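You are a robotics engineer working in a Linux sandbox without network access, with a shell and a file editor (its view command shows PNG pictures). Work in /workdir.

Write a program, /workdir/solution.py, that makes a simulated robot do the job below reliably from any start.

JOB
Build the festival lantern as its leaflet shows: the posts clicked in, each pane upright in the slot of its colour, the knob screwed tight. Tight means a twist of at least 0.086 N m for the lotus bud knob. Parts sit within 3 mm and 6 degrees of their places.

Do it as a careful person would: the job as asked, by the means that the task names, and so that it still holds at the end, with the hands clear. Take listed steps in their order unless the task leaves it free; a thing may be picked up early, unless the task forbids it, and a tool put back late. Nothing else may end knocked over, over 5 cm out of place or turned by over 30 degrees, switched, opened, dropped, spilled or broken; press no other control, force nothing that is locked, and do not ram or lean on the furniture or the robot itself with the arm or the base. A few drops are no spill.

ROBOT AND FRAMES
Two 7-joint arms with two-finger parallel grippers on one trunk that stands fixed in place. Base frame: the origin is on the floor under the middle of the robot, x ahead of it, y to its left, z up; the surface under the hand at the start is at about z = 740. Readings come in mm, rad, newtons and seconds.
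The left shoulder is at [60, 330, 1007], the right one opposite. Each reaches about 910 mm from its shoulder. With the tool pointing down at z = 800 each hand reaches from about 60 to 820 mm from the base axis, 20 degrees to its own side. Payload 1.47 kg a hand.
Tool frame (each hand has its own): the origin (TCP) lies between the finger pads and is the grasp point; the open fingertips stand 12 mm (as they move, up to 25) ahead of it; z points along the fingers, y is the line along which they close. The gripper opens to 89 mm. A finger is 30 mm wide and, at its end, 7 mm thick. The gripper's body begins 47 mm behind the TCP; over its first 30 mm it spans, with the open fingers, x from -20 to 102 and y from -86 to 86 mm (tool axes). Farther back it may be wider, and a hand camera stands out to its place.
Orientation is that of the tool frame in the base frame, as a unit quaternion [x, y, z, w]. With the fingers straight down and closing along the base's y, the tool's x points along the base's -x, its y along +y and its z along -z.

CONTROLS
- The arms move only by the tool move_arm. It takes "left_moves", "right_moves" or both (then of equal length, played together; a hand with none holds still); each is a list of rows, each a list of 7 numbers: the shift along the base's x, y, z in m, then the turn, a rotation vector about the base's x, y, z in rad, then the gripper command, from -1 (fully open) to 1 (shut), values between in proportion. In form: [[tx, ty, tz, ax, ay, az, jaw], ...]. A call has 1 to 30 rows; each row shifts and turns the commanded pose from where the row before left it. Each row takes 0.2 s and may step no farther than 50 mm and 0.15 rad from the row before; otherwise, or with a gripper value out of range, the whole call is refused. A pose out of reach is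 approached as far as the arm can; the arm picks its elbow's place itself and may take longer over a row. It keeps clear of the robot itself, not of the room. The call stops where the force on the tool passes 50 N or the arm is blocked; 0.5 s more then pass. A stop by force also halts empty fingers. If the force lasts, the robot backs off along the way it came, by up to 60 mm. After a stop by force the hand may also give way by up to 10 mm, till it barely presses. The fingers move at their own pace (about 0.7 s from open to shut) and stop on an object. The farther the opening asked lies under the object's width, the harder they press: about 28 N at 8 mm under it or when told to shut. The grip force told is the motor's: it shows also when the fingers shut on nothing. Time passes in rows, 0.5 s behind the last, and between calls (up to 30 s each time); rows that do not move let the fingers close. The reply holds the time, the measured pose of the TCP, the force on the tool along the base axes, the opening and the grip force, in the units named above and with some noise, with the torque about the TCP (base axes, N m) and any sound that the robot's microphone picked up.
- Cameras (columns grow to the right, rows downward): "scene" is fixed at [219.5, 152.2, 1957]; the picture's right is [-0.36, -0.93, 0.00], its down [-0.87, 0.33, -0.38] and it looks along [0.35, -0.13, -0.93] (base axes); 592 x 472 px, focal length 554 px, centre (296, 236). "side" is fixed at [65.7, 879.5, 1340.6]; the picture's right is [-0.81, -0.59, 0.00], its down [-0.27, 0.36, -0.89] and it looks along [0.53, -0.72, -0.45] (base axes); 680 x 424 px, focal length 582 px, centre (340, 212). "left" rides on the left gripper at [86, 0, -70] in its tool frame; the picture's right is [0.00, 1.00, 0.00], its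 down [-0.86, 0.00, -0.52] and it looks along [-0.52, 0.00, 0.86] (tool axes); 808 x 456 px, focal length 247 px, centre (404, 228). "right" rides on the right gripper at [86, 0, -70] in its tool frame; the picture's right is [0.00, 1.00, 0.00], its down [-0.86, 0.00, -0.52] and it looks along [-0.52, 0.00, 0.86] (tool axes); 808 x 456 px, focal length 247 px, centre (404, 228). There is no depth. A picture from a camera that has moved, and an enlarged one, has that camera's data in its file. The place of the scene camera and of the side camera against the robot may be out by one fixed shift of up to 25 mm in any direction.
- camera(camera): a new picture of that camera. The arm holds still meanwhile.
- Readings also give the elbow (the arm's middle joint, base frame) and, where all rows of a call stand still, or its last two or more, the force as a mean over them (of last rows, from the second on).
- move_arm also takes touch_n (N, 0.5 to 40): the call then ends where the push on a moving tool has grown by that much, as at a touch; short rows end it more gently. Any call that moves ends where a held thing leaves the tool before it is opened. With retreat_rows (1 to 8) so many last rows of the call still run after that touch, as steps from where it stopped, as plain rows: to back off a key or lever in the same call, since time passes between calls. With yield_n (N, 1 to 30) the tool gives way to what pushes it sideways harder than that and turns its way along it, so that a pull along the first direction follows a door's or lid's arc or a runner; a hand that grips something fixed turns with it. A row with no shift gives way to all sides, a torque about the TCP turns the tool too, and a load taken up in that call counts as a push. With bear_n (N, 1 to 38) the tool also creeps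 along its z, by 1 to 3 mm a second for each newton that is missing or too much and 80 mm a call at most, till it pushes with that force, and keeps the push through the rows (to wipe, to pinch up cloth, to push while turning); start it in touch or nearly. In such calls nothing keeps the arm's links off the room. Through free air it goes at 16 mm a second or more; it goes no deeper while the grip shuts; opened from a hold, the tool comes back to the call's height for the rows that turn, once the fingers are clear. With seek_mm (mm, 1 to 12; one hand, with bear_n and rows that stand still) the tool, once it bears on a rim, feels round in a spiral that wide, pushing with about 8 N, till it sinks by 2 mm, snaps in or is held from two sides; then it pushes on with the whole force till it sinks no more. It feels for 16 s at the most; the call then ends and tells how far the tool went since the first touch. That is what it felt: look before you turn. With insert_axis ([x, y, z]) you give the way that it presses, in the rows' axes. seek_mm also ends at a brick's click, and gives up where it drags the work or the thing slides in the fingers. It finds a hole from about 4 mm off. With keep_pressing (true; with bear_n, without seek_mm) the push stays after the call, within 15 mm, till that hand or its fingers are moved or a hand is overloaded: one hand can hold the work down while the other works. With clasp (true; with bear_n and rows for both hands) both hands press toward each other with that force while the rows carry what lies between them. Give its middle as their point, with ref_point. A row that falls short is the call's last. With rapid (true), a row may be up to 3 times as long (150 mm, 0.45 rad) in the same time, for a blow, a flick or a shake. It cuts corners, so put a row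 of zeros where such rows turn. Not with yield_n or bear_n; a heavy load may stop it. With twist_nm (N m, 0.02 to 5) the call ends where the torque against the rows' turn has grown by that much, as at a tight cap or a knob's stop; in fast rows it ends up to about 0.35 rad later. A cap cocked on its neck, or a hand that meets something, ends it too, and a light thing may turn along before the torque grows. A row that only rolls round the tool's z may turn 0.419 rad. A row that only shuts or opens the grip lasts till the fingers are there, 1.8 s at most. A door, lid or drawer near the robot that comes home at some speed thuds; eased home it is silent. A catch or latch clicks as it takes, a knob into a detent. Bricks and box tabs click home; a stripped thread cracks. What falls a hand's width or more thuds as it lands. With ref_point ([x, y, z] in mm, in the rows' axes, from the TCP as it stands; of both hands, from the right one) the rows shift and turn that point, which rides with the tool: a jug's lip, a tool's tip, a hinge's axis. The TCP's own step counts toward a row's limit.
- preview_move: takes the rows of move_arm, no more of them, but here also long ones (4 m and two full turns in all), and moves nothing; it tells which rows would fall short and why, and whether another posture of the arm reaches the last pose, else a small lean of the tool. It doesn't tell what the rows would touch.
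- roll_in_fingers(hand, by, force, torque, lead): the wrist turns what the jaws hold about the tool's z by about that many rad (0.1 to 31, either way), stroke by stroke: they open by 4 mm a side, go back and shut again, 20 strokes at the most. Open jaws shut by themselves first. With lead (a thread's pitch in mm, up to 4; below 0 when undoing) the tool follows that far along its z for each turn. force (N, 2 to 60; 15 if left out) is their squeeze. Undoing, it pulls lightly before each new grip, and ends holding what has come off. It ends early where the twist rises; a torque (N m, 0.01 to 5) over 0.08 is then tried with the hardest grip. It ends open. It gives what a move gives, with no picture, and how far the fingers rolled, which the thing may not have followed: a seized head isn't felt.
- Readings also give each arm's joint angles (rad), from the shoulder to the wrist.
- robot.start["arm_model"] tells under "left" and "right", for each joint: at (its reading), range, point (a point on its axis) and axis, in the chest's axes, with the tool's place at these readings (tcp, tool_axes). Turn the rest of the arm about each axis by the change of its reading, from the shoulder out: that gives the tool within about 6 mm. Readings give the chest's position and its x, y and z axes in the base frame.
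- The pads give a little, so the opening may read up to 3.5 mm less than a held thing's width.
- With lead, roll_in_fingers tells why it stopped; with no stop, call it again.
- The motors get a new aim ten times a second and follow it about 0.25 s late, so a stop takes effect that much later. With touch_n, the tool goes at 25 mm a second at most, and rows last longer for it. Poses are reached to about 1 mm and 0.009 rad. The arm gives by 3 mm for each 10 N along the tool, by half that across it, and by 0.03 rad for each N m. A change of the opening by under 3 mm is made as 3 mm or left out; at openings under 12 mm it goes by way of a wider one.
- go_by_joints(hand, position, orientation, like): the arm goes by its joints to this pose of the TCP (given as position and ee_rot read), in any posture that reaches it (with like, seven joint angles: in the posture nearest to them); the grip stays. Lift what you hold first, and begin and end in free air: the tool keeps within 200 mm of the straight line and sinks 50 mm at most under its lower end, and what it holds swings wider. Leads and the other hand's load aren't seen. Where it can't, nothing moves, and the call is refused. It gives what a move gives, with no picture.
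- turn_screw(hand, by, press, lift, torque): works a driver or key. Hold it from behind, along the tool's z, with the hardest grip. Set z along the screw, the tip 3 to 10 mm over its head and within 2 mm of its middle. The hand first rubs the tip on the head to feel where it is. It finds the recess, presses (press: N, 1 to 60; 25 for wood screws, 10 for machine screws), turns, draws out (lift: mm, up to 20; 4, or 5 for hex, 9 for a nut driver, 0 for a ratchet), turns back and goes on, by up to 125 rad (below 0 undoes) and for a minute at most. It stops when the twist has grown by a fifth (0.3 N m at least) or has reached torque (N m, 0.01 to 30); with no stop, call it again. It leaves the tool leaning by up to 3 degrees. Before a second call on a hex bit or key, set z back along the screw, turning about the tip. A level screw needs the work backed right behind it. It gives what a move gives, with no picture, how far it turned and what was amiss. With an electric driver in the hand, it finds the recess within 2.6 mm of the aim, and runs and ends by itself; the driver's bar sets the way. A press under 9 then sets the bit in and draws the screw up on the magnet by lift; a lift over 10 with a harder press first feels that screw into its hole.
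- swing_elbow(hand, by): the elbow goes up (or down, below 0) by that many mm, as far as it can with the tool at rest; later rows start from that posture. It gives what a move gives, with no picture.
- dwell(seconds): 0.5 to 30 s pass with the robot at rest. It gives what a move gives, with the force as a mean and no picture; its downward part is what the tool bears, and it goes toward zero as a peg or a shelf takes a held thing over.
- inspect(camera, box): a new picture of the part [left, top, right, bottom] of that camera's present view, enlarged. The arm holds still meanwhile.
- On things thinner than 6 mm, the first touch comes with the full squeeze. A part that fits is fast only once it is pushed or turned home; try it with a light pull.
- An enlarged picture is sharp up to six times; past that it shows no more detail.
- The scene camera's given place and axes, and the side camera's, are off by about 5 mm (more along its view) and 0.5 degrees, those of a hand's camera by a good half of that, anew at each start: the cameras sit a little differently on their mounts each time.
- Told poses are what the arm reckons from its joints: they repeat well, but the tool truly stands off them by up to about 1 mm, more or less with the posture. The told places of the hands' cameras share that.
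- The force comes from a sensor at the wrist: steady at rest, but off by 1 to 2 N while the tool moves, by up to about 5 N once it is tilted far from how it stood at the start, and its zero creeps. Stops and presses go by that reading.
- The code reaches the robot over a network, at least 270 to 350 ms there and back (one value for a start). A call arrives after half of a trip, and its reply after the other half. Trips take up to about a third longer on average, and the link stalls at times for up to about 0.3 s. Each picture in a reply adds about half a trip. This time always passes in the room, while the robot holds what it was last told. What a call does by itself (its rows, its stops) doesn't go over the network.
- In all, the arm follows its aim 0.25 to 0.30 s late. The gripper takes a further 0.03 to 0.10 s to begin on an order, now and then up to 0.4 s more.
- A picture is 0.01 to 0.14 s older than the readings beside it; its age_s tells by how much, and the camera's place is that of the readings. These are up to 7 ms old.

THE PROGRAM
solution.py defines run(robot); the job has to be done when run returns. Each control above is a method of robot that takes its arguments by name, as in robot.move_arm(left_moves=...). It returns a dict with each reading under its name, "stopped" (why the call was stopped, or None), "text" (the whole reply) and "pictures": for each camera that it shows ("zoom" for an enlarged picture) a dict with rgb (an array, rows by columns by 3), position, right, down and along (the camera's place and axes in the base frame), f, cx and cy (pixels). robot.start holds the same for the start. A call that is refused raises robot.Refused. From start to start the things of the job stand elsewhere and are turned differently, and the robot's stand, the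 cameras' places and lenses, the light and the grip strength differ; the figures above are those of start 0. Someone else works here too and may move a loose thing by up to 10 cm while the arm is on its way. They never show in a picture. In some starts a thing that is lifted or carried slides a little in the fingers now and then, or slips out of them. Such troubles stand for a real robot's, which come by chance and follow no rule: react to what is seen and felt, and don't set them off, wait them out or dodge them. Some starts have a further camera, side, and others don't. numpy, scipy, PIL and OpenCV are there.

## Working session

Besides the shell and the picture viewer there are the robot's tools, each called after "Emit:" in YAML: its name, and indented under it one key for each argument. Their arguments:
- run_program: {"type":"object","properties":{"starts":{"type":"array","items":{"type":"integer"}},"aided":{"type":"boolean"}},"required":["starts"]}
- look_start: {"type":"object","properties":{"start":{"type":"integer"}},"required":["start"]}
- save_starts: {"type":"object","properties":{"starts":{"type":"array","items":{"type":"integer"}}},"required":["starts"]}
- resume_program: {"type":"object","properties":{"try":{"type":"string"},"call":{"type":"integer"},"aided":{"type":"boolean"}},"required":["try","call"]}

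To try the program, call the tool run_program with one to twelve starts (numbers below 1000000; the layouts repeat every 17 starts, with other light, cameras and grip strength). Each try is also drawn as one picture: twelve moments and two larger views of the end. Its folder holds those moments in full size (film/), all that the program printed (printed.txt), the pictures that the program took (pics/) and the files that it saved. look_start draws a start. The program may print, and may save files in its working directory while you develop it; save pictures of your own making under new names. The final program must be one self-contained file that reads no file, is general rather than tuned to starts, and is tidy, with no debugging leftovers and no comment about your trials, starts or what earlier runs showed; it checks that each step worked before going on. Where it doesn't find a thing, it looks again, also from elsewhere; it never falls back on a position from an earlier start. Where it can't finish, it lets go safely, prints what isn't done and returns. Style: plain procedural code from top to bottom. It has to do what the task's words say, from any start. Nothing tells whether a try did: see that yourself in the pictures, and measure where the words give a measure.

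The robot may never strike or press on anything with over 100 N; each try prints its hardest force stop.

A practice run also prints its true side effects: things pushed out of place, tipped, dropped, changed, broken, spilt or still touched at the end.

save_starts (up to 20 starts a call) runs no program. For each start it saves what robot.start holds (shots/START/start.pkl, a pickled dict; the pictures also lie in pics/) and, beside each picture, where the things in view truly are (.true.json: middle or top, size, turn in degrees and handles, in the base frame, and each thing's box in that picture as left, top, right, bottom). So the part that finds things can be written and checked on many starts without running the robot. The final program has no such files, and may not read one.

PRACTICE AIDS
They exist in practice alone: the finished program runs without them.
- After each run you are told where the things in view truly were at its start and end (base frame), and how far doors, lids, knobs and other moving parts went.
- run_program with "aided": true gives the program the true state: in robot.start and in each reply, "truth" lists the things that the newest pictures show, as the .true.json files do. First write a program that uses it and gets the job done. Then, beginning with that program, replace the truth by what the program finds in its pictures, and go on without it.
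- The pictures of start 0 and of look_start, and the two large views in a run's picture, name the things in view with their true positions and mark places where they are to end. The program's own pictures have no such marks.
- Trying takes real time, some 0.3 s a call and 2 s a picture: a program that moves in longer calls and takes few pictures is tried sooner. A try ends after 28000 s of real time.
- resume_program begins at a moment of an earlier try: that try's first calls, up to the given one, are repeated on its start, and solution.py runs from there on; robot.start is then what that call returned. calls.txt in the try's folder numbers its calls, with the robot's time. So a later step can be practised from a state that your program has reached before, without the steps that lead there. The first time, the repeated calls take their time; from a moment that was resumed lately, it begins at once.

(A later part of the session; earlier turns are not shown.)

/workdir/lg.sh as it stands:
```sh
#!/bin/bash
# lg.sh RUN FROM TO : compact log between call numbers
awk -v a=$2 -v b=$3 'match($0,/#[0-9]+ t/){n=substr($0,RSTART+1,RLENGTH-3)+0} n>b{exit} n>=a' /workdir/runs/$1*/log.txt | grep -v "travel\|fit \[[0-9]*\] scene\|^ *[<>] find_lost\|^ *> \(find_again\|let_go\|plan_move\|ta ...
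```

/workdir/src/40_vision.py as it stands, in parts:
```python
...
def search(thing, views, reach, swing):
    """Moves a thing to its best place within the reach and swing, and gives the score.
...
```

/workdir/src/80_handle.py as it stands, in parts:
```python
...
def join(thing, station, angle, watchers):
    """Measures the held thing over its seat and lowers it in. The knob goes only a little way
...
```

Emit:
run_program:
  starts: [34,35,36,37,38,39,40,41,42]

```text
start 34: the program ran to its end; ended at 2117 s after 1117 calls; force stops 0; side effects: none; picture: runs/029_start34/film.png
truly, at the start (base frame, mm): lantern base middle [665.0, -49.0, 756.0], turned -99.0 degrees; lantern lamp middle [495.0, -113.0, 790.0], turned -7.0 degrees; shadow drum middle [849.0, -13.0, 768.0], turned -159.0 degrees; carp pane middle [695.0, -237.0, 805.0], turned -85.0 degrees; star pane middle [800.0, -228.0, 805.0], turned -85.0 degrees; lotus pane middle [626.0, -243.0, 805.0], turned -85.0 degrees; moon pane middle [730.0, -234.0, 805.0], turned -85.0 degrees; hare pane middle [661.0, -240.0, 805.0], turned -85.0 degrees; drum pane middle [765.0, -231.0, 805.0], turned -85.0 degrees; top frame middle [579.0, 365.0, 772.0], turned 167.0 degrees; lantern roof middle [574.0, -524.0, 762.0], turned 31.0 degrees; lantern post middle [598.0, 175.0, 813.0], turned -79.0 degrees; lantern post middle [638.0, 183.0, 813.0], turned -79.0 degrees; lantern post middle [677.0, 191.0, 813.0], turned -79.0 degrees; lantern post middle [606.0, 136.0, 813.0], turned -79.0 degrees; lantern post middle [646.0, 144.0, 813.0], turned -79.0 degrees
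truly, at the end (base frame, mm): lantern base middle [507.0, -17.0, 756.0], turned -100.0 degrees; lantern lamp middle [508.0, -18.0, 808.0], turned -15.0 degrees; shadow drum middle [507.0, -18.0, 822.0], turned -175.0 degrees; carp pane middle [439.0, -6.0, 817.0], turned -100.0 degrees; star pane middle [464.0, -71.0, 817.0], turned 140.0 degrees; lotus pane middle [530.0, -83.0, 817.0], turned -161.0 degrees; moon pane middle [575.0, -30.0, 817.0], turned -100.0 degrees; hare pane middle [551.0, 36.0, 817.0], turned 140.0 degrees; drum pane middle [484.0, 48.0, 817.0], turned -161.0 degrees; top frame middle [507.0, -18.0, 914.0], turned 141.0 degrees; lantern roof middle [507.0, -17.0, 914.0], turned 86.0 degrees; lantern post middle [569.0, -69.0, 826.0], turned -92.0 degrees; lantern post middle [493.0, -96.0, 826.0], turned -107.0 degrees; lantern post middle [432.0, -45.0, 826.0], turned -83.0 degrees; lantern post middle [582.0, 10.0, 826.0], turned -82.0 degrees; lantern post middle [521.0, 61.0, 826.0], turned -85.0 degrees
survey ok #2-41 85s; stand_knob ok #41-85 110s;  lamp ok #85-124 67s;  drum ok #124-159 64s; slide_base ok #159-175 34s;  post 2 ok #175-218 75s;  post 1 ok #218-257 61s;  post 4 ok #257-298 66s;  post 3 ok #298-337 61s;  post 6 ok #337-373 61s;  post 5 ok #373-411 62s;  pane 5 ok #411-448 72s; set_pane pane 5 ok #411-448 72s;  pane 3 ok #448-489 78s; set_pane pane 3 ok #448-489 78s;  pane 6 ok #489-529 72s; set_pane pane 6 ok #489-529 72s;  pane 1 ok #529-619 157s; set_pane pane 1 ok #529-619 157s;  pane 4 ok #619-663 76s; set_pane pane 4 ok #619-663 76s;  pane 2 ok #663-900 390s; set_pane pane 2 ok #663-900 390s; set_panes_upright {} ok #900-957 91s;  frame ok #957-986 50s;  roof ok #986-1022 61s;  knob ok #1022-1098 257s; panes_stand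 ok #1098-1117 58s; leans [0.4, 0.4, 0.4, 0.6, 3.1, 0.8]
The lantern is built.
cpu 181s calls 1117 time 2117

start 35: the program ran to its end; ended at 1963 s after 957 calls; force stops 0; side effects: none; picture: runs/029_start35/film.png
truly, at the start (base frame, mm): lantern base middle [612.0, -111.0, 756.0], turned -78.0 degrees; lantern lamp middle [783.0, -28.0, 790.0], turned 53.0 degrees; shadow drum middle [887.0, -209.0, 768.0], turned 171.0 degrees; carp pane middle [664.0, -299.0, 805.0], turned -91.0 degrees; star pane middle [769.0, -300.0, 805.0], turned -91.0 degrees; lotus pane middle [594.0, -298.0, 805.0], turned -91.0 degrees; moon pane middle [699.0, -300.0, 805.0], turned -91.0 degrees; hare pane middle [629.0, -299.0, 805.0], turned -91.0 degrees; drum pane middle [734.0, -300.0, 805.0], turned -91.0 degrees; top frame middle [616.0, 284.0, 772.0], turned -106.0 degrees; lantern roof middle [674.0, -514.0, 762.0], turned 21.0 degrees; lantern post middle [593.0, 101.0, 813.0], turned -95.0 degrees; lantern post middle [633.0, 98.0, 813.0], turned -95.0 degrees; lantern post middle [673.0, 95.0, 813.0], turned -95.0 degrees; lantern post middle [590.0, 62.0, 813.0], turned -95.0 degrees; lantern post middle [629.0, 58.0, 813.0], turned -95.0 degrees
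truly, at the end (base frame, mm): lantern base middle [462.0, -64.0, 756.0], turned -79.0 degrees; lantern lamp middle [462.0, -65.0, 808.0], turned 31.0 degrees; shadow drum middle [462.0, -65.0, 822.0], turned 152.0 degrees; carp pane middle [394.0, -78.0, 817.0], turned -78.0 degrees; star pane middle [440.0, -130.0, 817.0], turned 160.0 degrees; lotus pane middle [508.0, -116.0, 817.0], turned -140.0 degrees; moon pane middle [530.0, -52.0, 817.0], turned -79.0 degrees; hare pane middle [485.0, 1.0, 817.0], turned 161.0 degrees; drum pane middle [416.0, -12.0, 817.0], turned -139.0 degrees; top frame middle [462.0, -64.0, 914.0], turned -138.0 degrees; lantern roof middle [461.0, -65.0, 914.0], turned 100.0 degrees; lantern post middle [537.0, -91.0, 826.0], turned -90.0 degrees; lantern post middle [523.0, -12.0, 826.0], turned -90.0 degrees; lantern post middle [447.0, 14.0, 826.0], turned -72.0 degrees; lantern post middle [477.0, -143.0, 826.0], turned -97.0 degrees; lantern post middle [401.0, -117.0, 826.0], turned -125.0 degrees
survey ok #2-38 87s; stand_knob ok #38-73 98s;  lamp ok #73-103 54s;  drum ok #103-138 73s; slide_base ok #138-151 32s;  post 2 ok #151-188 64s;  post 1 ok #188-230 78s;  post 4 ok #230-277 79s;  post 3 ok #277-315 62s;  post 6 ok #315-351 60s;  post 5 ok #351-389 66s;  pane 5 ok #389-448 108s;  pane 5 ok #471-472 0s;  pane 5 ok #493-494 0s; set_pane pane 5 ok #389-494 191s;  pane 3 ok #494-533 69s; set_pane pane 3 ok #494-533 69s;  pane 6 ok #533-623 148s; set_pane pane 6 ok #533-623 148s;  pane 1 ok #623-700 141s; set_pane pane 1 ok #623-700 141s;  pane 4 ok #700-740 73s; set_pane pane 4 ok #700-740 73s;  pane 2 ok #740-783 77s; set_pane pane 2 ok #740-783 77s; set_panes_upright {} ok #783-789 9s;  frame ok #789-824 62s;  roof ok #824-881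 135s;  knob ok #881-938 239s; panes_stand ok #938-957 57s; leans [0.2, 0.1, 0.3, 0.2, 0.2, 1.1]
The lantern is built.
cpu 166s calls 957 time 1963

start 36: the program ran to its end; ended at 1468 s after 739 calls; force stops 0; side effects: none; picture: runs/029_start36/film.png
truly, at the start (base frame, mm): lantern base middle [527.0, -4.0, 756.0], turned 175.0 degrees; lantern lamp middle [723.0, -84.0, 790.0], turned 30.0 degrees; shadow drum middle [851.0, -113.0, 768.0], turned -71.0 degrees; carp pane middle [643.0, -163.0, 805.0], turned -92.0 degrees; star pane middle [748.0, -167.0, 805.0], turned -92.0 degrees; lotus pane middle [573.0, -160.0, 805.0], turned -92.0 degrees; moon pane middle [678.0, -164.0, 805.0], turned -92.0 degrees; hare pane middle [608.0, -161.0, 805.0], turned -92.0 degrees; drum pane middle [713.0, -166.0, 805.0], turned -92.0 degrees; top frame middle [524.0, 340.0, 772.0], turned 171.0 degrees; lantern roof middle [635.0, -391.0, 762.0], turned -34.0 degrees; lantern post middle [610.0, 205.0, 813.0], turned -90.0 degrees; lantern post middle [650.0, 205.0, 813.0], turned -90.0 degrees; lantern post middle [690.0, 205.0, 813.0], turned -90.0 degrees; lantern post middle [610.0, 165.0, 813.0], turned -90.0 degrees; lantern post middle [650.0, 165.0, 813.0], turned -90.0 degrees
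truly, at the end (base frame, mm): lantern base middle [527.0, -4.0, 756.0], turned 174.0 degrees; lantern lamp middle [527.0, -5.0, 808.0], turned 39.0 degrees; shadow drum middle [527.0, -5.0, 822.0], turned -35.0 degrees; carp pane middle [534.0, 65.0, 817.0], turned 174.0 degrees; star pane middle [470.0, 36.0, 817.0], turned -126.0 degrees; lotus pane middle [463.0, -32.0, 817.0], turned -65.0 degrees; moon pane middle [520.0, -73.0, 817.0], turned 174.0 degrees; hare pane middle [582.0, -45.0, 817.0], turned -126.0 degrees; drum pane middle [590.0, 23.0, 817.0], turned -66.0 degrees; top frame middle [527.0, -4.0, 914.0], turned 115.0 degrees; lantern roof middle [526.0, -4.0, 914.0], turned -5.0 degrees; lantern post middle [559.0, -77.0, 826.0], turned -89.0 degrees; lantern post middle [480.0, -69.0, 826.0], turned -91.0 degrees; lantern post middle [447.0, 4.0, 826.0], turned -76.0 degrees; lantern post middle [606.0, -12.0, 826.0], turned -115.0 degrees; lantern post middle [574.0, 61.0, 826.0], turned -100.0 degrees
survey ok #2-37 82s; stand_knob ok #37-52 39s;  lamp ok #52-90 70s;  drum ok #90-124 67s; slide_base ok #124-125 0s;  post 2 ok #125-161 64s;  post 1 ok #161-197 60s;  post 4 ok #197-233 60s;  post 3 ok #233-269 58s;  post 6 ok #269-311 67s;  post 5 ok #311-349 64s;  pane 5 ok #349-387 67s; set_pane pane 5 ok #349-387 67s;  pane 3 ok #387-425 64s; set_pane pane 3 ok #387-425 64s;  pane 6 ok #425-463 66s; set_pane pane 6 ok #425-463 66s;  pane 1 ok #463-509 76s; set_pane pane 1 ok #463-509 76s;  pane 4 ok #509-546 64s; set_pane pane 4 ok #509-546 64s;  pane 2 ok #546-590 73s; set_pane pane 2 ok #546-590 73s; set_panes_upright {} ok #590-596 12s;  frame ok #596-633 63s;  roof ok #633-666 57s;  knob ok #666-720 228s; panes_stand ok #720-739 58s; leans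 [0.3, 0.6, 0.2, 0.4, 0.8, 0.3]
The lantern is built.
cpu 132s calls 739 time 1468

start 37: the program ran to its end; ended at 1772 s after 913 calls; force stops 0; side effects: none; picture: runs/029_start37/film.png
truly, at the start (base frame, mm): lantern base middle [620.0, -61.0, 756.0], turned 8.0 degrees; lantern lamp middle [856.0, -230.0, 790.0], turned 134.0 degrees; shadow drum middle [877.0, -326.0, 768.0], turned -79.0 degrees; carp pane middle [627.0, -233.0, 805.0], turned -93.0 degrees; star pane middle [731.0, -238.0, 805.0], turned -93.0 degrees; lotus pane middle [557.0, -230.0, 805.0], turned -93.0 degrees; moon pane middle [662.0, -234.0, 805.0], turned -93.0 degrees; hare pane middle [592.0, -231.0, 805.0], turned -93.0 degrees; drum pane middle [697.0, -236.0, 805.0], turned -93.0 degrees; top frame middle [646.0, 317.0, 772.0], turned -65.0 degrees; lantern roof middle [633.0, -424.0, 762.0], turned -14.0 degrees; lantern post middle [566.0, 158.0, 813.0], turned -91.0 degrees; lantern post middle [606.0, 157.0, 813.0], turned -91.0 degrees; lantern post middle [646.0, 156.0, 813.0], turned -91.0 degrees; lantern post middle [565.0, 118.0, 813.0], turned -91.0 degrees; lantern post middle [605.0, 117.0, 813.0], turned -91.0 degrees
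truly, at the end (base frame, mm): lantern base middle [475.0, -55.0, 756.0], turned 8.0 degrees; lantern lamp middle [476.0, -56.0, 808.0], turned 114.0 degrees; shadow drum middle [475.0, -56.0, 822.0], turned -69.0 degrees; carp pane middle [485.0, -124.0, 817.0], turned -173.0 degrees; star pane middle [540.0, -81.0, 817.0], turned -112.0 degrees; lotus pane middle [531.0, -14.0, 817.0], turned 128.0 degrees; moon pane middle [467.0, 14.0, 817.0], turned -172.0 degrees; hare pane middle [411.0, -29.0, 817.0], turned -112.0 degrees; drum pane middle [421.0, -99.0, 817.0], turned 127.0 degrees; top frame middle [476.0, -56.0, 914.0], turned -112.0 degrees; lantern roof middle [476.0, -57.0, 914.0], turned 8.0 degrees; lantern post middle [524.0, -119.0, 826.0], turned -105.0 degrees; lantern post middle [445.0, -130.0, 826.0], turned -98.0 degrees; lantern post middle [396.0, -66.0, 826.0], turned -83.0 degrees; lantern post middle [555.0, -45.0, 826.0], turned -114.0 degrees; lantern post middle [506.0, 19.0, 826.0], turned -114.0 degrees
survey ok #2-39 86s; stand_knob ok #39-58 50s;  lamp ok #58-90 62s;  drum ok #90-127 68s; slide_base ok #127-140 31s;  post 2 ok #140-185 76s;  post 1 ok #185-223 59s;  post 4 ok #223-258 58s;  post 3 ok #258-295 58s;  post 6 ok #295-335 64s;  post 5 ok #335-369 61s;  pane 5 ok #369-412 73s; set_pane pane 5 ok #369-412 73s;  pane 3 ok #412-447 61s; set_pane pane 3 ok #412-447 61s;  pane 6 ok #447-495 82s; set_pane pane 6 ok #447-495 82s;  pane 1 ok #495-535 74s; set_pane pane 1 ok #495-535 74s;  pane 4 ok #535-613 133s; set_pane pane 4 ok #535-613 133s;  pane 2 ok #613-654 75s; set_pane pane 2 ok #613-654 75s; set_panes_upright {} ok #654-771 182s;  frame ok #771-808 62s;  roof ok #808-841 59s;  knob ok #841-893 230s; panes_stand ok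 #893-913 59s; leans [0.6, 0.8, 0.3, 0.4, 0.5, 0.6]
The lantern is built.
cpu 159s calls 913 time 1772

start 38: the program ran to its end; ended at 1816 s after 904 calls; force stops 0; side effects: none; picture: runs/029_start38/film.png
truly, at the start (base frame, mm): lantern base middle [632.0, -16.0, 756.0], turned -87.0 degrees; lantern lamp middle [487.0, -39.0, 790.0], turned -176.0 degrees; shadow drum middle [476.0, -163.0, 768.0], turned 68.0 degrees; carp pane middle [687.0, -217.0, 805.0], turned -86.0 degrees; star pane middle [792.0, -210.0, 805.0], turned -86.0 degrees; lotus pane middle [617.0, -222.0, 805.0], turned -86.0 degrees; moon pane middle [722.0, -215.0, 805.0], turned -86.0 degrees; hare pane middle [652.0, -219.0, 805.0], turned -86.0 degrees; drum pane middle [757.0, -212.0, 805.0], turned -86.0 degrees; top frame middle [642.0, 423.0, 772.0], turned -164.0 degrees; lantern roof middle [811.0, -426.0, 762.0], turned 138.0 degrees; lantern post middle [571.0, 202.0, 813.0], turned -75.0 degrees; lantern post middle [610.0, 212.0, 813.0], turned -75.0 degrees; lantern post middle [648.0, 222.0, 813.0], turned -75.0 degrees; lantern post middle [581.0, 163.0, 813.0], turned -75.0 degrees; lantern post middle [620.0, 173.0, 813.0], turned -75.0 degrees
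truly, at the end (base frame, mm): lantern base middle [506.0, -14.0, 756.0], turned -88.0 degrees; lantern lamp middle [507.0, -14.0, 808.0], turned 175.0 degrees; shadow drum middle [507.0, -15.0, 822.0], turned 52.0 degrees; carp pane middle [437.0, -15.0, 817.0], turned -88.0 degrees; star pane middle [473.0, -75.0, 817.0], turned 152.0 degrees; lotus pane middle [544.0, -72.0, 817.0], turned -149.0 degrees; moon pane middle [576.0, -12.0, 817.0], turned -88.0 degrees; hare pane middle [538.0, 47.0, 817.0], turned 152.0 degrees; drum pane middle [471.0, 46.0, 817.0], turned -149.0 degrees; top frame middle [506.0, -14.0, 914.0], turned 153.0 degrees; lantern roof middle [506.0, -15.0, 914.0], turned 152.0 degrees; lantern post middle [577.0, -52.0, 826.0], turned -95.0 degrees; lantern post middle [574.0, 28.0, 826.0], turned -76.0 degrees; lantern post middle [504.0, 66.0, 826.0], turned -72.0 degrees; lantern post middle [509.0, -94.0, 826.0], turned -99.0 degrees; lantern post middle [438.0, -56.0, 826.0], turned -109.0 degrees
survey ok #2-39 86s; stand_knob ok #39-53 44s;  lamp ok #53-97 75s;  drum ok #97-129 57s; slide_base ok #129-144 34s;  post 2 ok #144-185 74s;  post 1 ok #185-218 56s;  post 4 ok #218-256 59s;  post 3 ok #256-291 59s;  post 6 ok #291-328 59s;  post 5 ok #328-367 62s;  pane 2 ok #367-406 72s;  pane 2 ok #427-428 0s; set_pane pane 2 ok #367-428 109s;  pane 4 ok #428-469 72s; set_pane pane 4 ok #428-469 72s;  pane 1 ok #469-517 80s; set_pane pane 1 ok #469-517 80s;  pane 6 ok #517-590 127s; set_pane pane 6 ok #517-590 127s;  pane 3 ok #590-626 66s; set_pane pane 3 ok #590-626 66s;  pane 5 ok #626-730 229s; set_pane pane 5 ok #626-730 229s; set_panes_upright {} ok #730-762 53s;  frame ok #762-792 50s;  roof ok #792-824 59s;  knob ok #824-885 240s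; panes_stand ok #885-904 57s; leans [0.5, 0.2, 0.2, 0.4, 0.3, 0.6]
The lantern is built.
cpu 179s calls 904 time 1816

start 39: the program ran to its end; ended at 2105 s after 1174 calls; force stops 0; side effects: none; picture: runs/029_start39/film.png
truly, at the start (base frame, mm): lantern base middle [663.0, -66.0, 756.0], turned -92.0 degrees; lantern lamp middle [509.0, 8.0, 790.0], turned 125.0 degrees; shadow drum middle [435.0, -8.0, 768.0], turned -173.0 degrees; carp pane middle [673.0, -240.0, 805.0], turned -90.0 degrees; star pane middle [778.0, -240.0, 805.0], turned -90.0 degrees; lotus pane middle [603.0, -240.0, 805.0], turned -90.0 degrees; moon pane middle [708.0, -240.0, 805.0], turned -90.0 degrees; hare pane middle [638.0, -240.0, 805.0], turned -90.0 degrees; drum pane middle [743.0, -240.0, 805.0], turned -90.0 degrees; top frame middle [586.0, 295.0, 772.0], turned 8.0 degrees; lantern roof middle [707.0, -480.0, 762.0], turned -57.0 degrees; lantern post middle [618.0, 136.0, 813.0], turned -99.0 degrees; lantern post middle [657.0, 130.0, 813.0], turned -99.0 degrees; lantern post middle [697.0, 123.0, 813.0], turned -99.0 degrees; lantern post middle [612.0, 96.0, 813.0], turned -99.0 degrees; lantern post middle [651.0, 90.0, 813.0], turned -99.0 degrees
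truly, at the end (base frame, mm): lantern base middle [492.0, -48.0, 756.0], turned -95.0 degrees; lantern lamp middle [491.0, -48.0, 808.0], turned 85.0 degrees; shadow drum middle [491.0, -48.0, 822.0], turned 164.0 degrees; carp pane middle [422.0, -43.0, 817.0], turned -94.0 degrees; star pane middle [453.0, -105.0, 817.0], turned 145.0 degrees; lotus pane middle [522.0, -110.0, 817.0], turned -154.0 degrees; moon pane middle [561.0, -54.0, 817.0], turned -94.0 degrees; hare pane middle [531.0, 9.0, 817.0], turned 145.0 degrees; drum pane middle [461.0, 14.0, 817.0], turned -155.0 degrees; top frame middle [492.0, -48.0, 914.0], turned -34.0 degrees; lantern roof middle [491.0, -49.0, 914.0], turned -35.0 degrees; lantern post middle [557.0, -93.0, 826.0], turned -102.0 degrees; lantern post middle [564.0, -14.0, 826.0], turned -83.0 degrees; lantern post middle [498.0, 32.0, 826.0], turned -68.0 degrees; lantern post middle [485.0, -128.0, 826.0], turned -130.0 degrees; lantern post middle [419.0, -82.0, 826.0], turned -129.0 degrees
survey ok #2-41 86s; stand_knob ok #41-70 79s;  lamp ok #70-106 62s;  drum ok #106-139 55s; slide_base ok #139-153 25s;  post 2 ok #153-192 69s;  post 1 ok #192-231 56s;  post 4 ok #231-267 55s;  post 3 ok #267-305 57s;  post 6 ok #305-342 57s;  post 5 ok #342-379 57s;  pane 5 ok #379-416 67s; set_pane pane 5 ok #379-416 67s;  pane 3 ok #416-457 68s; set_pane pane 3 ok #416-457 68s;  pane 6 ok #457-499 69s; set_pane pane 6 ok #457-499 69s;  pane 1 ok #499-562 111s; set_pane pane 1 ok #499-562 111s;  pane 4 ok #562-604 72s; set_pane pane 4 ok #562-604 72s;  pane 2 ok #604-639 62s; set_pane pane 2 ok #604-639 62s; set_panes_upright {} ok #639-1028 590s;  frame ok #1028-1065 60s;  roof ok #1065-1099 59s;  knob ok #1099-1153 224s; panes_stand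 ok #1153-1174 60s; leans [0.3, 0.1, 0.1, 0.3, 0.4, 0.6]
The lantern is built.
cpu 194s calls 1174 time 2105

start 40: the program ran to its end; ended at 1669 s after 852 calls; force stops 0; side effects: none; picture: runs/029_start40/film.png
truly, at the start (base frame, mm): lantern base middle [589.0, 57.0, 756.0], turned -78.0 degrees; lantern lamp middle [566.0, 325.0, 790.0], turned 18.0 degrees; shadow drum middle [776.0, -38.0, 768.0], turned 29.0 degrees; carp pane middle [600.0, -161.0, 805.0], turned -75.0 degrees; star pane middle [702.0, -134.0, 805.0], turned -75.0 degrees; lotus pane middle [532.0, -178.0, 805.0], turned -75.0 degrees; moon pane middle [634.0, -152.0, 805.0], turned -75.0 degrees; hare pane middle [566.0, -169.0, 805.0], turned -75.0 degrees; drum pane middle [668.0, -143.0, 805.0], turned -75.0 degrees; top frame middle [606.0, 500.0, 772.0], turned 131.0 degrees; lantern roof middle [717.0, -413.0, 762.0], turned -78.0 degrees; lantern post middle [636.0, 274.0, 813.0], turned -72.0 degrees; lantern post middle [674.0, 287.0, 813.0], turned -72.0 degrees; lantern post middle [712.0, 299.0, 813.0], turned -72.0 degrees; lantern post middle [649.0, 236.0, 813.0], turned -72.0 degrees; lantern post middle [687.0, 249.0, 813.0], turned -72.0 degrees
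truly, at the end (base frame, mm): lantern base middle [495.0, 26.0, 756.0], turned -80.0 degrees; lantern lamp middle [495.0, 25.0, 808.0], turned -17.0 degrees; shadow drum middle [496.0, 25.0, 822.0], turned 23.0 degrees; carp pane middle [427.0, 14.0, 817.0], turned -80.0 degrees; star pane middle [471.0, -40.0, 817.0], turned 160.0 degrees; lotus pane middle [539.0, -28.0, 817.0], turned -141.0 degrees; moon pane middle [563.0, 38.0, 817.0], turned -80.0 degrees; hare pane middle [519.0, 91.0, 817.0], turned 159.0 degrees; drum pane middle [451.0, 79.0, 817.0], turned -141.0 degrees; top frame middle [495.0, 26.0, 914.0], turned 101.0 degrees; lantern roof middle [495.0, 25.0, 914.0], turned -20.0 degrees; lantern post middle [570.0, -2.0, 826.0], turned -92.0 degrees; lantern post middle [556.0, 77.0, 826.0], turned -80.0 degrees; lantern post middle [481.0, 104.0, 826.0], turned -61.0 degrees; lantern post middle [508.0, -53.0, 826.0], turned -98.0 degrees; lantern post middle [433.0, -26.0, 826.0], turned -98.0 degrees
survey ok #2-41 87s; stand_knob ok #41-59 46s;  lamp ok #59-95 73s;  drum ok #95-132 70s; slide_base ok #132-145 24s;  post 2 ok #145-187 74s;  post 1 ok #187-226 61s;  post 4 ok #226-269 67s;  post 3 ok #269-306 63s;  post 6 ok #306-347 65s;  post 5 ok #347-387 66s;  pane 2 ok #387-423 69s; set_pane pane 2 ok #387-423 69s;  pane 4 ok #423-459 66s; set_pane pane 4 ok #423-459 66s;  pane 1 ok #459-497 69s; set_pane pane 1 ok #459-497 69s;  pane 6 ok #497-533 68s; set_pane pane 6 ok #497-533 68s;  pane 3 ok #533-575 74s; set_pane pane 3 ok #533-575 74s;  pane 5 ok #575-612 63s; set_pane pane 5 ok #575-612 63s; set_panes_upright {} ok #612-704 145s;  frame ok #704-740 58s;  roof ok #740-773 58s;  knob ok #773-832 235s; panes_stand ok #832-852 58s; leans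 [0.1, 0.1, 0.6, 1.0, 0.2, 1.1]
The lantern is built.
cpu 139s calls 852 time 1668

start 41: the program ran to its end; ended at 2238 s after 1175 calls; force stops 0; side effects: none; picture: runs/029_start41/film.png
truly, at the start (base frame, mm): lantern base middle [611.0, 42.0, 756.0], turned -78.0 degrees; lantern lamp middle [805.0, 9.0, 790.0], turned -93.0 degrees; shadow drum middle [922.0, -166.0, 768.0], turned -81.0 degrees; carp pane middle [642.0, -180.0, 805.0], turned -78.0 degrees; star pane middle [745.0, -159.0, 805.0], turned -78.0 degrees; lotus pane middle [574.0, -195.0, 805.0], turned -78.0 degrees; moon pane middle [677.0, -173.0, 805.0], turned -78.0 degrees; hare pane middle [608.0, -188.0, 805.0], turned -78.0 degrees; drum pane middle [711.0, -166.0, 805.0], turned -78.0 degrees; top frame middle [716.0, 426.0, 772.0], turned 89.0 degrees; lantern roof middle [676.0, -401.0, 762.0], turned 16.0 degrees; lantern post middle [674.0, 246.0, 813.0], turned -86.0 degrees; lantern post middle [714.0, 249.0, 813.0], turned -86.0 degrees; lantern post middle [754.0, 252.0, 813.0], turned -86.0 degrees; lantern post middle [677.0, 206.0, 813.0], turned -86.0 degrees; lantern post middle [717.0, 209.0, 813.0], turned -86.0 degrees
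truly, at the end (base frame, mm): lantern base middle [516.0, 6.0, 756.0], turned -81.0 degrees; lantern lamp middle [517.0, 6.0, 808.0], turned -114.0 degrees; shadow drum middle [517.0, 5.0, 822.0], turned -88.0 degrees; carp pane middle [448.0, -6.0, 817.0], turned -80.0 degrees; star pane middle [491.0, -59.0, 817.0], turned 159.0 degrees; lotus pane middle [560.0, -48.0, 817.0], turned -141.0 degrees; moon pane middle [585.0, 17.0, 817.0], turned -81.0 degrees; hare pane middle [541.0, 70.0, 817.0], turned 159.0 degrees; drum pane middle [472.0, 59.0, 817.0], turned -141.0 degrees; top frame middle [516.0, 6.0, 914.0], turned 40.0 degrees; lantern roof middle [517.0, 5.0, 914.0], turned 40.0 degrees; lantern post middle [591.0, -23.0, 826.0], turned -82.0 degrees; lantern post middle [578.0, 56.0, 826.0], turned -82.0 degrees; lantern post middle [503.0, 85.0, 826.0], turned -66.0 degrees; lantern post middle [529.0, -73.0, 826.0], turned -117.0 degrees; lantern post middle [454.0, -45.0, 826.0], turned -117.0 degrees
survey ok #2-42 88s; stand_knob ok #42-58 43s;  lamp ok #58-96 69s;  drum ok #96-153 165s; slide_base ok #153-167 25s;  post 2 ok #167-207 70s;  post 1 ok #207-247 63s;  post 4 ok #247-285 63s;  post 3 ok #285-325 65s;  post 6 ok #325-362 63s;  post 5 ok #362-435 114s;  pane 2 ok #435-474 76s; set_pane pane 2 ok #435-474 76s;  pane 4 ok #474-667 325s; set_pane pane 4 ok #474-667 325s;  pane 1 ok #667-715 81s; set_pane pane 1 ok #667-715 81s;  pane 6 ok #715-791 127s; set_pane pane 6 ok #715-791 127s;  pane 3 ok #791-877 140s; set_pane pane 3 ok #791-877 140s;  pane 5 ok #877-930 85s; set_pane pane 5 ok #877-930 85s; set_panes_upright {} ok #930-1016 138s;  frame ok #1016-1054 63s;  roof ok #1054-1086 58s;  knob ok #1086-1156 252s; panes_stand ok #1156-1175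 56s; leans [0.2, 0.4, 0.3, 0.4, 0.1, 0.5]
The lantern is built.
cpu 234s calls 1175 time 2237

start 42: the program ran to its end; ended at 1596 s after 815 calls; force stops 0; side effects: none; picture: runs/029_start42/film.png
truly, at the start (base frame, mm): lantern base middle [520.0, -6.0, 756.0], turned 91.0 degrees; lantern lamp middle [564.0, 185.0, 790.0], turned 84.0 degrees; shadow drum middle [835.0, -47.0, 768.0], turned -59.0 degrees; carp pane middle [633.0, -184.0, 805.0], turned -86.0 degrees; star pane middle [738.0, -177.0, 805.0], turned -86.0 degrees; lotus pane middle [563.0, -188.0, 805.0], turned -86.0 degrees; moon pane middle [668.0, -182.0, 805.0], turned -86.0 degrees; hare pane middle [598.0, -186.0, 805.0], turned -86.0 degrees; drum pane middle [703.0, -179.0, 805.0], turned -86.0 degrees; top frame middle [712.0, 349.0, 772.0], turned -86.0 degrees; lantern roof middle [754.0, -395.0, 762.0], turned 27.0 degrees; lantern post middle [704.0, 194.0, 813.0], turned -115.0 degrees; lantern post middle [740.0, 177.0, 813.0], turned -115.0 degrees; lantern post middle [776.0, 159.0, 813.0], turned -115.0 degrees; lantern post middle [687.0, 158.0, 813.0], turned -115.0 degrees; lantern post middle [723.0, 141.0, 813.0], turned -115.0 degrees
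truly, at the end (base frame, mm): lantern base middle [520.0, -6.0, 756.0], turned 91.0 degrees; lantern lamp middle [520.0, -6.0, 808.0], turned 76.0 degrees; shadow drum middle [521.0, -6.0, 822.0], turned -40.0 degrees; carp pane middle [589.0, -6.0, 817.0], turned -89.0 degrees; star pane middle [555.0, 53.0, 817.0], turned 151.0 degrees; lotus pane middle [485.0, 54.0, 817.0], turned -149.0 degrees; moon pane middle [451.0, -7.0, 817.0], turned -89.0 degrees; hare pane middle [486.0, -67.0, 817.0], turned 151.0 degrees; drum pane middle [555.0, -66.0, 817.0], turned -149.0 degrees; top frame middle [520.0, -6.0, 914.0], turned -149.0 degrees; lantern roof middle [520.0, -5.0, 914.0], turned 94.0 degrees; lantern post middle [521.0, -86.0, 826.0], turned -150.0 degrees; lantern post middle [451.0, -47.0, 826.0], turned -150.0 degrees; lantern post middle [450.0, 33.0, 826.0], turned -134.0 degrees; lantern post middle [589.0, -46.0, 826.0], turned -175.0 degrees; lantern post middle [589.0, 34.0, 826.0], turned -179.0 degrees
survey ok #2-39 85s; stand_knob ok #39-52 38s;  lamp ok #52-93 75s;  drum ok #93-132 77s; slide_base ok #132-133 0s;  post 1 ok #133-172 66s;  post 2 ok #172-212 62s;  post 3 ok #212-252 62s;  post 4 ok #252-288 61s;  post 5 ok #288-356 109s;  post 6 ok #356-432 117s;  pane 2 ok #432-467 67s; set_pane pane 2 ok #432-467 67s;  pane 4 ok #467-500 63s; set_pane pane 4 ok #467-500 63s;  pane 1 ok #500-543 71s; set_pane pane 1 ok #500-543 71s;  pane 6 ok #543-579 63s; set_pane pane 6 ok #543-579 63s;  pane 3 ok #579-622 73s; set_pane pane 3 ok #579-622 73s;  pane 5 ok #622-658 66s; set_pane pane 5 ok #622-658 66s; set_panes_upright {} ok #658-665 14s;  frame ok #665-703 66s;  roof ok #703-740 63s;  knob ok #740-796 232s; panes_stand ok #796-815 56s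; leans [0.6, 0.1, 0.4, 0.5, 0.3, 1.1]
The lantern is built.
cpu 129s calls 815 time 1596
```

```bash
cd /workdir; ls runs/029_start34 | grep -v "^f[0-9]\|^ck" ; df -h /workdir | tail -1; du -sh runs; for s in 34 35 36 37 38 39 40 41 42; do echo $s $(grep -c "held thing left" runs/029_start$s/log.txt) $(grep -c "> find_fallen" runs/029_start$s/log.txt) $(grep -c "> straighten" runs/029_start$s/log.txt) $(grep -c "> stays_put" runs/029_start$s/log.txt) $(grep -c "< stays_put False" runs/029_start$s/log.txt) $(grep -c "< draw_out False" runs/029_start$s/log.txt); done
```

```text
calls.txt
film
film.png
log.txt
pics
printed.txt
snaps.bin
solution.py
/dev/vda        252G   12G   71G  14% /
9.0G	runs
34 0 0 2 3 0 0
35 1 1 2 2 0 0
36 0 0 0 0 0 0
37 0 0 5 2 0 0
38 0 1 2 2 0 0
39 0 0 13 0 0 0
40 0 0 3 1 0 0
41 1 1 2 0 0 0
42 0 0 0 0 0 0
```

```bash
cd /workdir && cat src/90_job.py
```

```text
# ---------------------------------------------------------------- the job

def put_back(thing, stations):
    """Frees the hand of a thing that could not be put where it should go."""
    hand = thing["host"]
    for station in stations + way_stations(thing)[:3]:
        if thing["host"] == hand and thing["grip"]["places"] and put(thing, station, 0.0):
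            release(thing, station, hand)
    if thing["host"] == hand:
        lay_down(thing)


def carry_on(thing, goals):
    """Carries a thing one hop nearer to the goals. Gives the station where a hand now holds it."""
    hop = plan_move(thing, goals)
    if hop is None:
        if thing["host"] is None and not fetch(thing):
            shove(thing)
        return None
    station, hand, grip, angle, end_angle = hop
    start = thing["station"] if thing["host"] else table_station(at_rest(thing, thing["pose"]))
    back = [] if thing["host"] or is_askew(thing) else [start]
    thing["stations"] = [start, station or goals[0]]
    if take(thing, hand, grip, angle) and (station or pass_over(thing, goals[0])) \
            and put(thing, station or goals[0], end_angle):
        return station or goals[0]
    thing["failures"].append((hand, grip["cost"]))
    if thing["host"] in HANDS:
        put_back(thing, back)
    return None


def bring(thing, goals, fasten=None):
    """Brings a thing to one of the goals, by way of other places if it takes another grip.
    fasten is what remains to be done there before the hand lets go."""
    for _ in range(10):
        refresh()
        if not find_missing():
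            return False
        if not fasten and any(sits_at(thing, goal) for goal in goals):
            return True
        if fasten and is_at(thing, goals[0]):
            station = goals[0] if take_hold(thing, goals[0]) else None
        else:
            station = carry_on(thing, goals)
        if station:
            hand, arrived = thing["host"], any(station is goal for goal in goals)
            fast = arrived and fasten is not None and fasten(thing, station)
            if release(thing, station, hand) and arrived and not fasten or fast:
                return True
    return False


def slide_base():
    """Draws the base along the table to where both hands reach all round it."""
    base = THINGS["base"]
    for _ in range(4):
        refresh()
        start = base["pose"][0]
        if max(norm((start - shoulder(hand))[:2]) for hand in HANDS) < 590:
            return True
        others = cKDTree(skin_of(known_things(family(base)))[:, :2])
        spots = SITE + grid(span(100, 10), span(60, 10), [0])
        way = start + np.linspace(0.2, 1, 9)[:, None, None] * (spots - start)
        room = others.query(way[..., :2])[0] - 108
        far = np.max([norm((spots - shoulder(hand))[:, :2]) for hand in HANDS], axis=0)
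        merit = (0.3 * room[-1].clip(max=50) - far.clip(min=560) - 0.1 * norm(spots - start)
                 - 1000 * (room.min(0) < min(6, others.query(start[:2])[0] - 109)))
        spot = spots[merit.argmax()]
        if norm(spot - start) < 12:
            return True
        hand, grip, angle = plan_slide(base, spot)
        if hand is None:
            return False
        if grasp(base, hand, grip, angle):
            aim = STATE["aim"][hand]
            shift = (spot - base["pose"][0]) * (1, 1, 0) + 0.5 * UP
            play(hand, straight(aim, shifted(aim, shift), 10))
            let_go(hand, grip["opening"])
            set_pose(base, at_rest(base, base["pose"]))
            look_at(base, hand)
    return False


def stand_knob():
    knob = THINGS["knob"]
    spots = [station for station in way_stations(knob) if is_upright(station["seat"])]
    return bring(knob, spots)


def mount(stations):
    """Brings the named parts to their stations, unless they are there."""
    return all(is_at(THINGS[name], station) or bring(THINGS[name], [station])
               for name, station in stations.items())


def set_pane(pane, slot):
    """Brings a pane to its slot, and straightens it as long as it tips there."""
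    for _ in range(5):
        if not bring(pane, [slot]):
            return False
        if lean_of(pane) < 3 * DEG:
            break
        straighten(pane)
    return True


def set_panes_upright(slots):
    """Straightens the panes till all stand plumb: one that leans would tip at the next jolt."""
    for _ in range(12):
        refresh()
        if not look_over_panes():
            continue
        pane = max(of_kind("pane"), key=lean_of)
        if lean_of(pane) < 1.1 * DEG:
            return True
        straighten(pane)
        if not set_pane(pane, slots[pane["colour"]]):
            return False
    return look_over_panes() and max(map(lean_of, of_kind("pane"))) < 2.5 * DEG


def build():
    """The leaflet's steps in their order. Gives the first that is left undone."""
    if not survey():
        return "finding the parts"
    stand_knob()
    light = {"lamp": make_station("base", (PLATE * UP, LEVEL), 7.6, 26, 28),
             "drum": make_station("lamp", (38 * UP, LEVEL), 18, 72, 32, 2.5, foot=38)}
    if not mount(light):
        return "the lamp and its shadow drum"
    slide_base()
    sockets = [make_station("base", socket, 13.6, 145, 20, 3.0, steepest=0) for socket in SOCKETS]
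    sockets.sort(key=lambda socket: -norm(seat_pose(socket)[0] - shoulder("left")))
    for socket in sockets:
        post = min(of_kind("post"), key=lambda post: (post["host"] == "base",
                                                      norm(post["pose"][0] - shoulder("left"))))
        if not (bring(post, [socket], press) and mount(light)):
            return "the posts"
    slots = {colour: make_station("base", STATE["slots"][colour], 13.0, 148, 40)
             for colour in PANE_ORDER}
    for colour, slot in slots.items():
        pane = next(pane for pane in of_kind("pane") if pane["colour"] == colour)
        if not (set_pane(pane, slot) and mount(light)):
            return f"the {colour} pane"
    if not set_panes_upright(slots):
        return "setting the panes upright"
    if not bring(THINGS["frame"], [make_station("base", (142 * UP, LEVEL), 12, 24, 95)]):
        return "the top frame"
    on_frame = make_station("frame", (10 * UP, LEVEL), 32, 60, 110, 2.5, foot=22)
    if not bring(THINGS["roof"], [on_frame]):
        return "the roof"
    on_roof = make_station("roof", (44 * UP, LEVEL), 10, 25, 25, 7.7, steepest=0)
    if not bring(THINGS["knob"], [on_roof], screw):
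        return "the knob"
    return None if panes_stand() else "setting upright a pane that has tipped under the roof"


def run(robot):
    take_stock(robot)
    for hand in HANDS:
        go_by_joints(hand, parking_pose(hand))
    try:
        undone = build()
    except (robot.Refused, ValueError, IndexError, cv2.error) as error:
        undone = f"the step at hand ({error})"
    for hand in HANDS:
        for thing in riders(hand):
            lay_down(thing)
    for hand in HANDS:
        park(hand)
    print("The lantern is built." if undone is None else f"Not done: {undone}, and what follows.")
```

```bash
cd /workdir && W=150 ./lg.sh 029_start39 639 1028 | grep "straighten\|look_over\|fit \[[0-9]*\] \(left\|right\) pane\|STOP\|< set_p" | sed 's/ moved.*ev/ ev/; s/fit \[\([0-9]*\)\]/\1/; s/yaw [-0-9.]* //' | cut -c1-70 | head -120 | paste - - | column -t -s$'\t' | cut -c1-150
```

```text
bash: column: command not found
```

```bash
cd /workdir && cat src/55_survey.py | sed -n '150,268p'
```

```text
    solution = least_squares(misfits, first, loss="soft_l1", f_scale=2)
    if (np.abs(solution.fun[len(slack):]).reshape(-1, 6).max(1) > 5).sum() > 2:
        return False
    pose, STATE["mounts"] = unpack(solution.x)
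    shift = (pose[0] - base["pose"][0]) * (1, 1, 0)
    for thing in loose_things():
        set_pose(thing, shifted(thing["pose"], shift))
    set_pose(base, pose)
    return True


def calibrate():
    """Looks at the base with every camera, the hands' from several sides, to learn their mounts."""
    sightings = [sighting for camera in fixed_cameras() for sighting in sight_base(camera)]
    for hand in HANDS:
        toward = (THINGS["base"]["pose"][0] - shoulder(hand)) * (1, 1, 0)
        bearing, count = heading(toward), len(sightings)
        for lean, roll, height in ((0.1, 1.3, 205), (0.7, 0, 190), (0.1, -1.3, 205), (0, 0, 190)):
            spot = shoulder(hand) + unit(toward) * min(norm(toward) - 15, 640 + 120 * lean)
            axes = tool_axes(bearing, lean) @ spin(roll)
            if travel(hand, (vec(*spot[:2], TABLE + height), axes)):
                sightings += sight_base(hand)
        park(hand)
        if len(sightings) < count + 3:
            return False
    return solve_mounts(sightings)


def read_colours():
    """Tells the panes' colours, and the colours of the base's slots."""
    panes, rack, base = of_kind("pane"), THINGS["rack"], THINGS["base"]
    views = [photo(camera, room_round(panes, 10)) for camera in fixed_cameras()]
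    views = [view for view in views if view]
    settle_on(rack, views[0], [rack["pose"]], 8, 0.03)
    for pane in panes:
        find_lean(pane, views[:1])
    fit(views, [in_holder(pane) for pane in panes], (4, 2.5, 1.5, 1.0))
    bar = grid(range(-26, 27, 2), (-1, 0, 1), [118])
    for pane, colour in zip(panes, sort_colours([carry(p["pose"], bar) for p in panes], views)):
        pane["colour"] = colour
    view = photo("scene", room_round([base], 10))
    fit([view], [resting(base)])
    rails = grid(range(-24, 25, 2), (-5.2, 5.2), [11.8])
    patches = [carry(compose(base["pose"], slot), rails) for slot in SLOTS]
    STATE["slots"] = dict(zip(sort_colours(patches, [view]), SLOTS))


def in_holder(thing):
    """A part that stands in a hole or slot with some play, as fit takes it."""
    shifts, turns = {"pane": ([2.5, 0.7, 0.3], [1.5, 0.3, 1.2]),
                     "knob": ([1.5, 1.5, 2.0], [1.0, 1.0, 0.01]),
                     }.get(thing["kind"], ([0.7, 0.7, 0.3], [2.0, 2.0, 0.01]))
    return thing, thing["pose"][0], freedom(shifts, turns, thing["pose"][1])


def find_lean(thing, views):
    """Leans a pane in its slot, or a post in its hole, as the views show it best."""
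    foot, axes = seat_pose(thing["station"])
    if thing["kind"] == "pane":
        foot = foot + np.clip((thing["pose"][0] - foot) @ axes[:, 0], -9, 9) * axes[:, 0]
        axes = axes @ spin(0 if axes[:, 0] @ thing["pose"][1][:, 0] > 0 else math.pi)
        turns = np.outer(span(8 * DEG, 0.5 * DEG), axes[:, 0])
    elif thing["kind"] == "post" and evidence([thing], views)[0] < 0.7:
        turns = grid(span(8, 1), span(8, 1), [0]) * DEG
    else:
        return
    set_pose(thing, (foot, axes))
    scores = sum(sweep(thing, view, np.zeros((1, 3)), turns, 1.0, 200, 250) for view in views)
    set_pose(thing, (foot, turn(turns[scores.argmax()]) @ axes))


def mean_leans(panes, take_views):
    """Leans the panes as three looks show them on average, for a free pane may be rocking."""
    ups = np.zeros((len(panes), 3))
    for _ in range(3):
        views = take_views()
        fit(views, [resting(THINGS["base"], 1.5)])
        for up, pane in zip(ups, panes):
            find_lean(pane, views)
        fit(views, [resting(THINGS["base"], 0.1)] + [in_holder(pane) for pane in panes])
        ups += [pane["pose"][1][:, 2] for pane in panes]
    for up, pane in zip(ups, panes):
        foot, axes = pane["pose"]
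        set_pose(pane, (foot, align(axes[:, 2], unit(up)) @ axes))
    level_out(THINGS["base"])


def look_over_panes():
    """Measures from right above the open lantern how its panes lean. False if it can't."""
    base = THINGS["base"]
    hand = min(HANDS, key=lambda hand: norm(tool_pose(hand)[0] - base["pose"][0]))
    axes = tool_axes(heading(base["pose"][0] - shoulder(hand)), 0.54)
    STATE["opening"][hand] = OPEN
    if not (park(other_hand(hand))
            and travel(hand, (base["pose"][0] + 340 * UP - axes @ vec(86, 0, -70), axes))):
        return False
    mean_leans(of_kind("pane"), lambda: [photo(hand, room_round(family(base), 10))])
    return True


def lean_of(thing):
    return math.acos(min(thing["pose"][1][2, 2], 1))


def survey():
    """Finds everything and learns how the cameras sit."""
    list_things()
    for _ in range(3):
        if not find_lost(loose_things()):
            return False
        if calibrate():
            refresh(12, 0)
            read_colours()
            return True
        for thing in THINGS.values():
            thing["lost"] = True
    return False
```

```bash
cd /workdir && W=150 ./lg.sh 029_start39 639 1028 | grep "> straighten\|> look_over\|fit \[[0-9]*\] \(left\|right\) pane\|STOP\|< set_p" | sed 's/ moved.*ev.*//; s/fit \[\([0-9]*\)\] \(.\)[a-z]* pane/\2/; s/yaw [-0-9.]* //; s/\[[0-9 .-]*\] z//; s/> //' | cut -c1-50 | tr '\n' ';' | sed 's/look_over/\nLO/g' | cut -c1-420
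```

```text
r 1  [0.7 0.6];r 1  [0.6 0.6];r 1  [0.7 0.5];straighten pane 5;l 5  [-3.6 -5.4];l 5  [0.5 0.5];straighten pane 5;l 5  [-3.7 -5.5];l 5  [0.2 0.2];
LO_panes;l 1  [0.3 0.3];l 1  [0.3 0.3];l 1  [0.4 0.4];straighten pane 6;r 6  [2.8 -5.8];r 6  [-1.6 3.6];r 6  [-0.8 1.9];r 6  [0.2 -0.1];
LO_panes;r 1  [0.7 0.8];r 1  [0.7 0.7];r 1  [0.7 0.6];straighten pane 2;r 2  [3. -6.];r 2  [-1.3 3. ];r 2  [1.6 -3.2];r 2  [0. 0.1];
LO_panes;r 1  [0.5 0.6];r 1  [0.6 0.7];r 1  [0.6 0.5];straighten pane 3;r 3  [-7.1 0.7];r 3  [2. 0.];r 3  [-1.1 0.1];r 3  [4.5 -0.3];r 3  [-1. 0.1];
LO_panes;r 1  [0.6 0.6];r 1  [0.7 0.7];r 1  [0.7 0.6];straighten pane 5;l 5  [3.9 5.7];l 5  [0.5 0.6];
LO_panes;l 1  [0.3 0.3];l 1  [0.4 0.3];l 1  [0.4 0.4];straighten pane 2;r 2  [-3. 6.3];r 2  [-1.2 2.7];r 2  [-1.1 2.7];r 2  [2. -3.7];r 2  [-0.4 0.9];
LO_panes;r 1  [0.6 0.7];r 1  [0.7 0.5];r 1  [0.8 0.7];straighten pane 4;r 4  [0.1 0. ];r 4  [-0.9 0.1];
LO_panes;r 1  [0.6 0.6];r 1  [0.7 0.6];r 1  [0.6 0.6];straighten pane 2;r 2  [-0.2 0.7];r 2  [-1. 2.4];r 2  [-1.2 2.2];r 2  [2.1 -3.9];r 2  [1.7 -3.3];r 2  [-0. 0.];
LO_panes;r 1  [0.7 0.7];r 1  [0.8 0.7];r 1  [0.7 0.7];straighten pane 2;r 2  [-0.1 0.3];r 2  [-0.3 0.7];
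LO_panes;r 1  [0.7 0.7];r 1  [0.7 0.5];r 1  [0.7 0.5];straighten pane 4;r 4  [-0. 0.];r 4  [2.2 -0.2];r 4  [-3. 0.4];r 4  [3.7 -0.3];r 4  [-0. 0.];
LO_panes;r 1  [0.7 0.7];r 1  [0.8 0.6];r 1  [0.8 0.7];straighten pane 2;r 2  [0.1 0.2];r 2  [0.8 -1.6];r 2  [0. 0.];
LO_panes;r 1  [0.7 0.7];r 1  [0.7 0.7];r 1  [0.7 0.7];straighten pane 2;r 2  [0.1 0.1];r 2  [1.8 -3.6];r 2  [-0.5 1. ];
LO_panes;r 1  [0.7 0.8];r 1  [0.7 0.7];r 1  [0.7 0.8];< set_panes_upright True (75s);
```

```bash
cd /workdir && for r in 34 35 37 38 40 41; do echo "== $r"; W=150 ./lg.sh 029_start$r 300 1200 | grep "> straighten\|> look_over\|> set_pane \|> stand_free\|> panes_stand\|fit \[[0-9]*\] \(left\|right\) pane\|STOP.*pass" | python3 -c "
import sys,re,math
out=[];mode=''
for l in sys.stdin:
    if 'panes_stand' in l: break
    if 'straighten' in l: out.append('S'+l.split()[-1]+':'); mode='s'
    elif 'look_over' in l: out.append('|LO'); mode='lo'
    elif 'set_pane ' in l: out.append('|P'+l.split()[3]); mode='p'
    elif 'stand_free' in l: out.append('f'); mode='f'
    elif mode in 'sf':
        m=re.search(r' z \[([^]]*)\]',l)
        if m: out.append('%.1f'%math.hypot(*map(float,m.group(1).split())))
print(' '.join(out))"; done
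```

```text
== 34
0.2 f 1.4 0.2 f 3.4 0.7 0.2 f 0.4 0.4 1.4 f 2.9 0.1 0.2 f 3.4 1.2 0.3 0.3 0.2 5.2 f 0.3 |LO S1: 0.3 f 0.9 |LO S1: 0.4 f 2.5 0.4 |LO
== 35
0.1 f 1.8 2.2 2.1 2.2 0.4 S5: 6.0 f 3.3 0.8 S5: 6.9 f 0.7 0.1 f 0.8 0.1 f 3.1 3.2 2.0 3.1 1.6 2.8 1.7 2.8 0.1 0.1 5.6 f 3.1 0.5 0.1 f 0.7 0.0 f 3.1 0.4 |LO
== 37
0.1 f 1.4 0.1 0.2 f 0.0 0.1 f 2.6 1.9 0.4 0.1 f 0.2 0.1 f 1.7 2.8 0.7 0.0 f 0.3 |LO S1: 6.8 f 1.0 |LO S1: 2.6 f 0.8 |LO S1: 1.6 f 0.5 |LO S1: 3.0 f 0.9 |LO S1: 0.4 f 4.4 1.1 |LO
== 38
0.1 f 0.6 S2: 6.8 f 0.6 0.3 f 0.3 0.1 f 3.3 0.2 0.5 0.3 f 0.3 0.5 f 0.0 0.4 0.1 1.4 f 1.5 1.3 |LO S6: 7.1 f 0.0 |LO
== 40
0.7 f 0.4 0.3 f 0.2 0.1 f 0.8 0.1 f 0.4 0.1 f 1.6 0.4 0.4 f 1.5 |LO S6: 5.9 f 0.2 |LO S3: 7.0 f 2.5 4.1 2.3 0.8 |LO S3: 1.3 f 0.2 |LO
== 41
0.2 f 0.8 0.1 5.6 f 2.4 2.2 0.5 0.4 f 2.9 1.9 0.1 0.2 1.8 f 1.3 0.4 f 2.0 3.1 1.7 0.5 0.1 f 2.8 1.1 0.7 |LO S6: 1.6 f 1.5 |LO S1: 0.2 f 1.9 2.5 3.0 2.4 4.6 0.6 |LO
```

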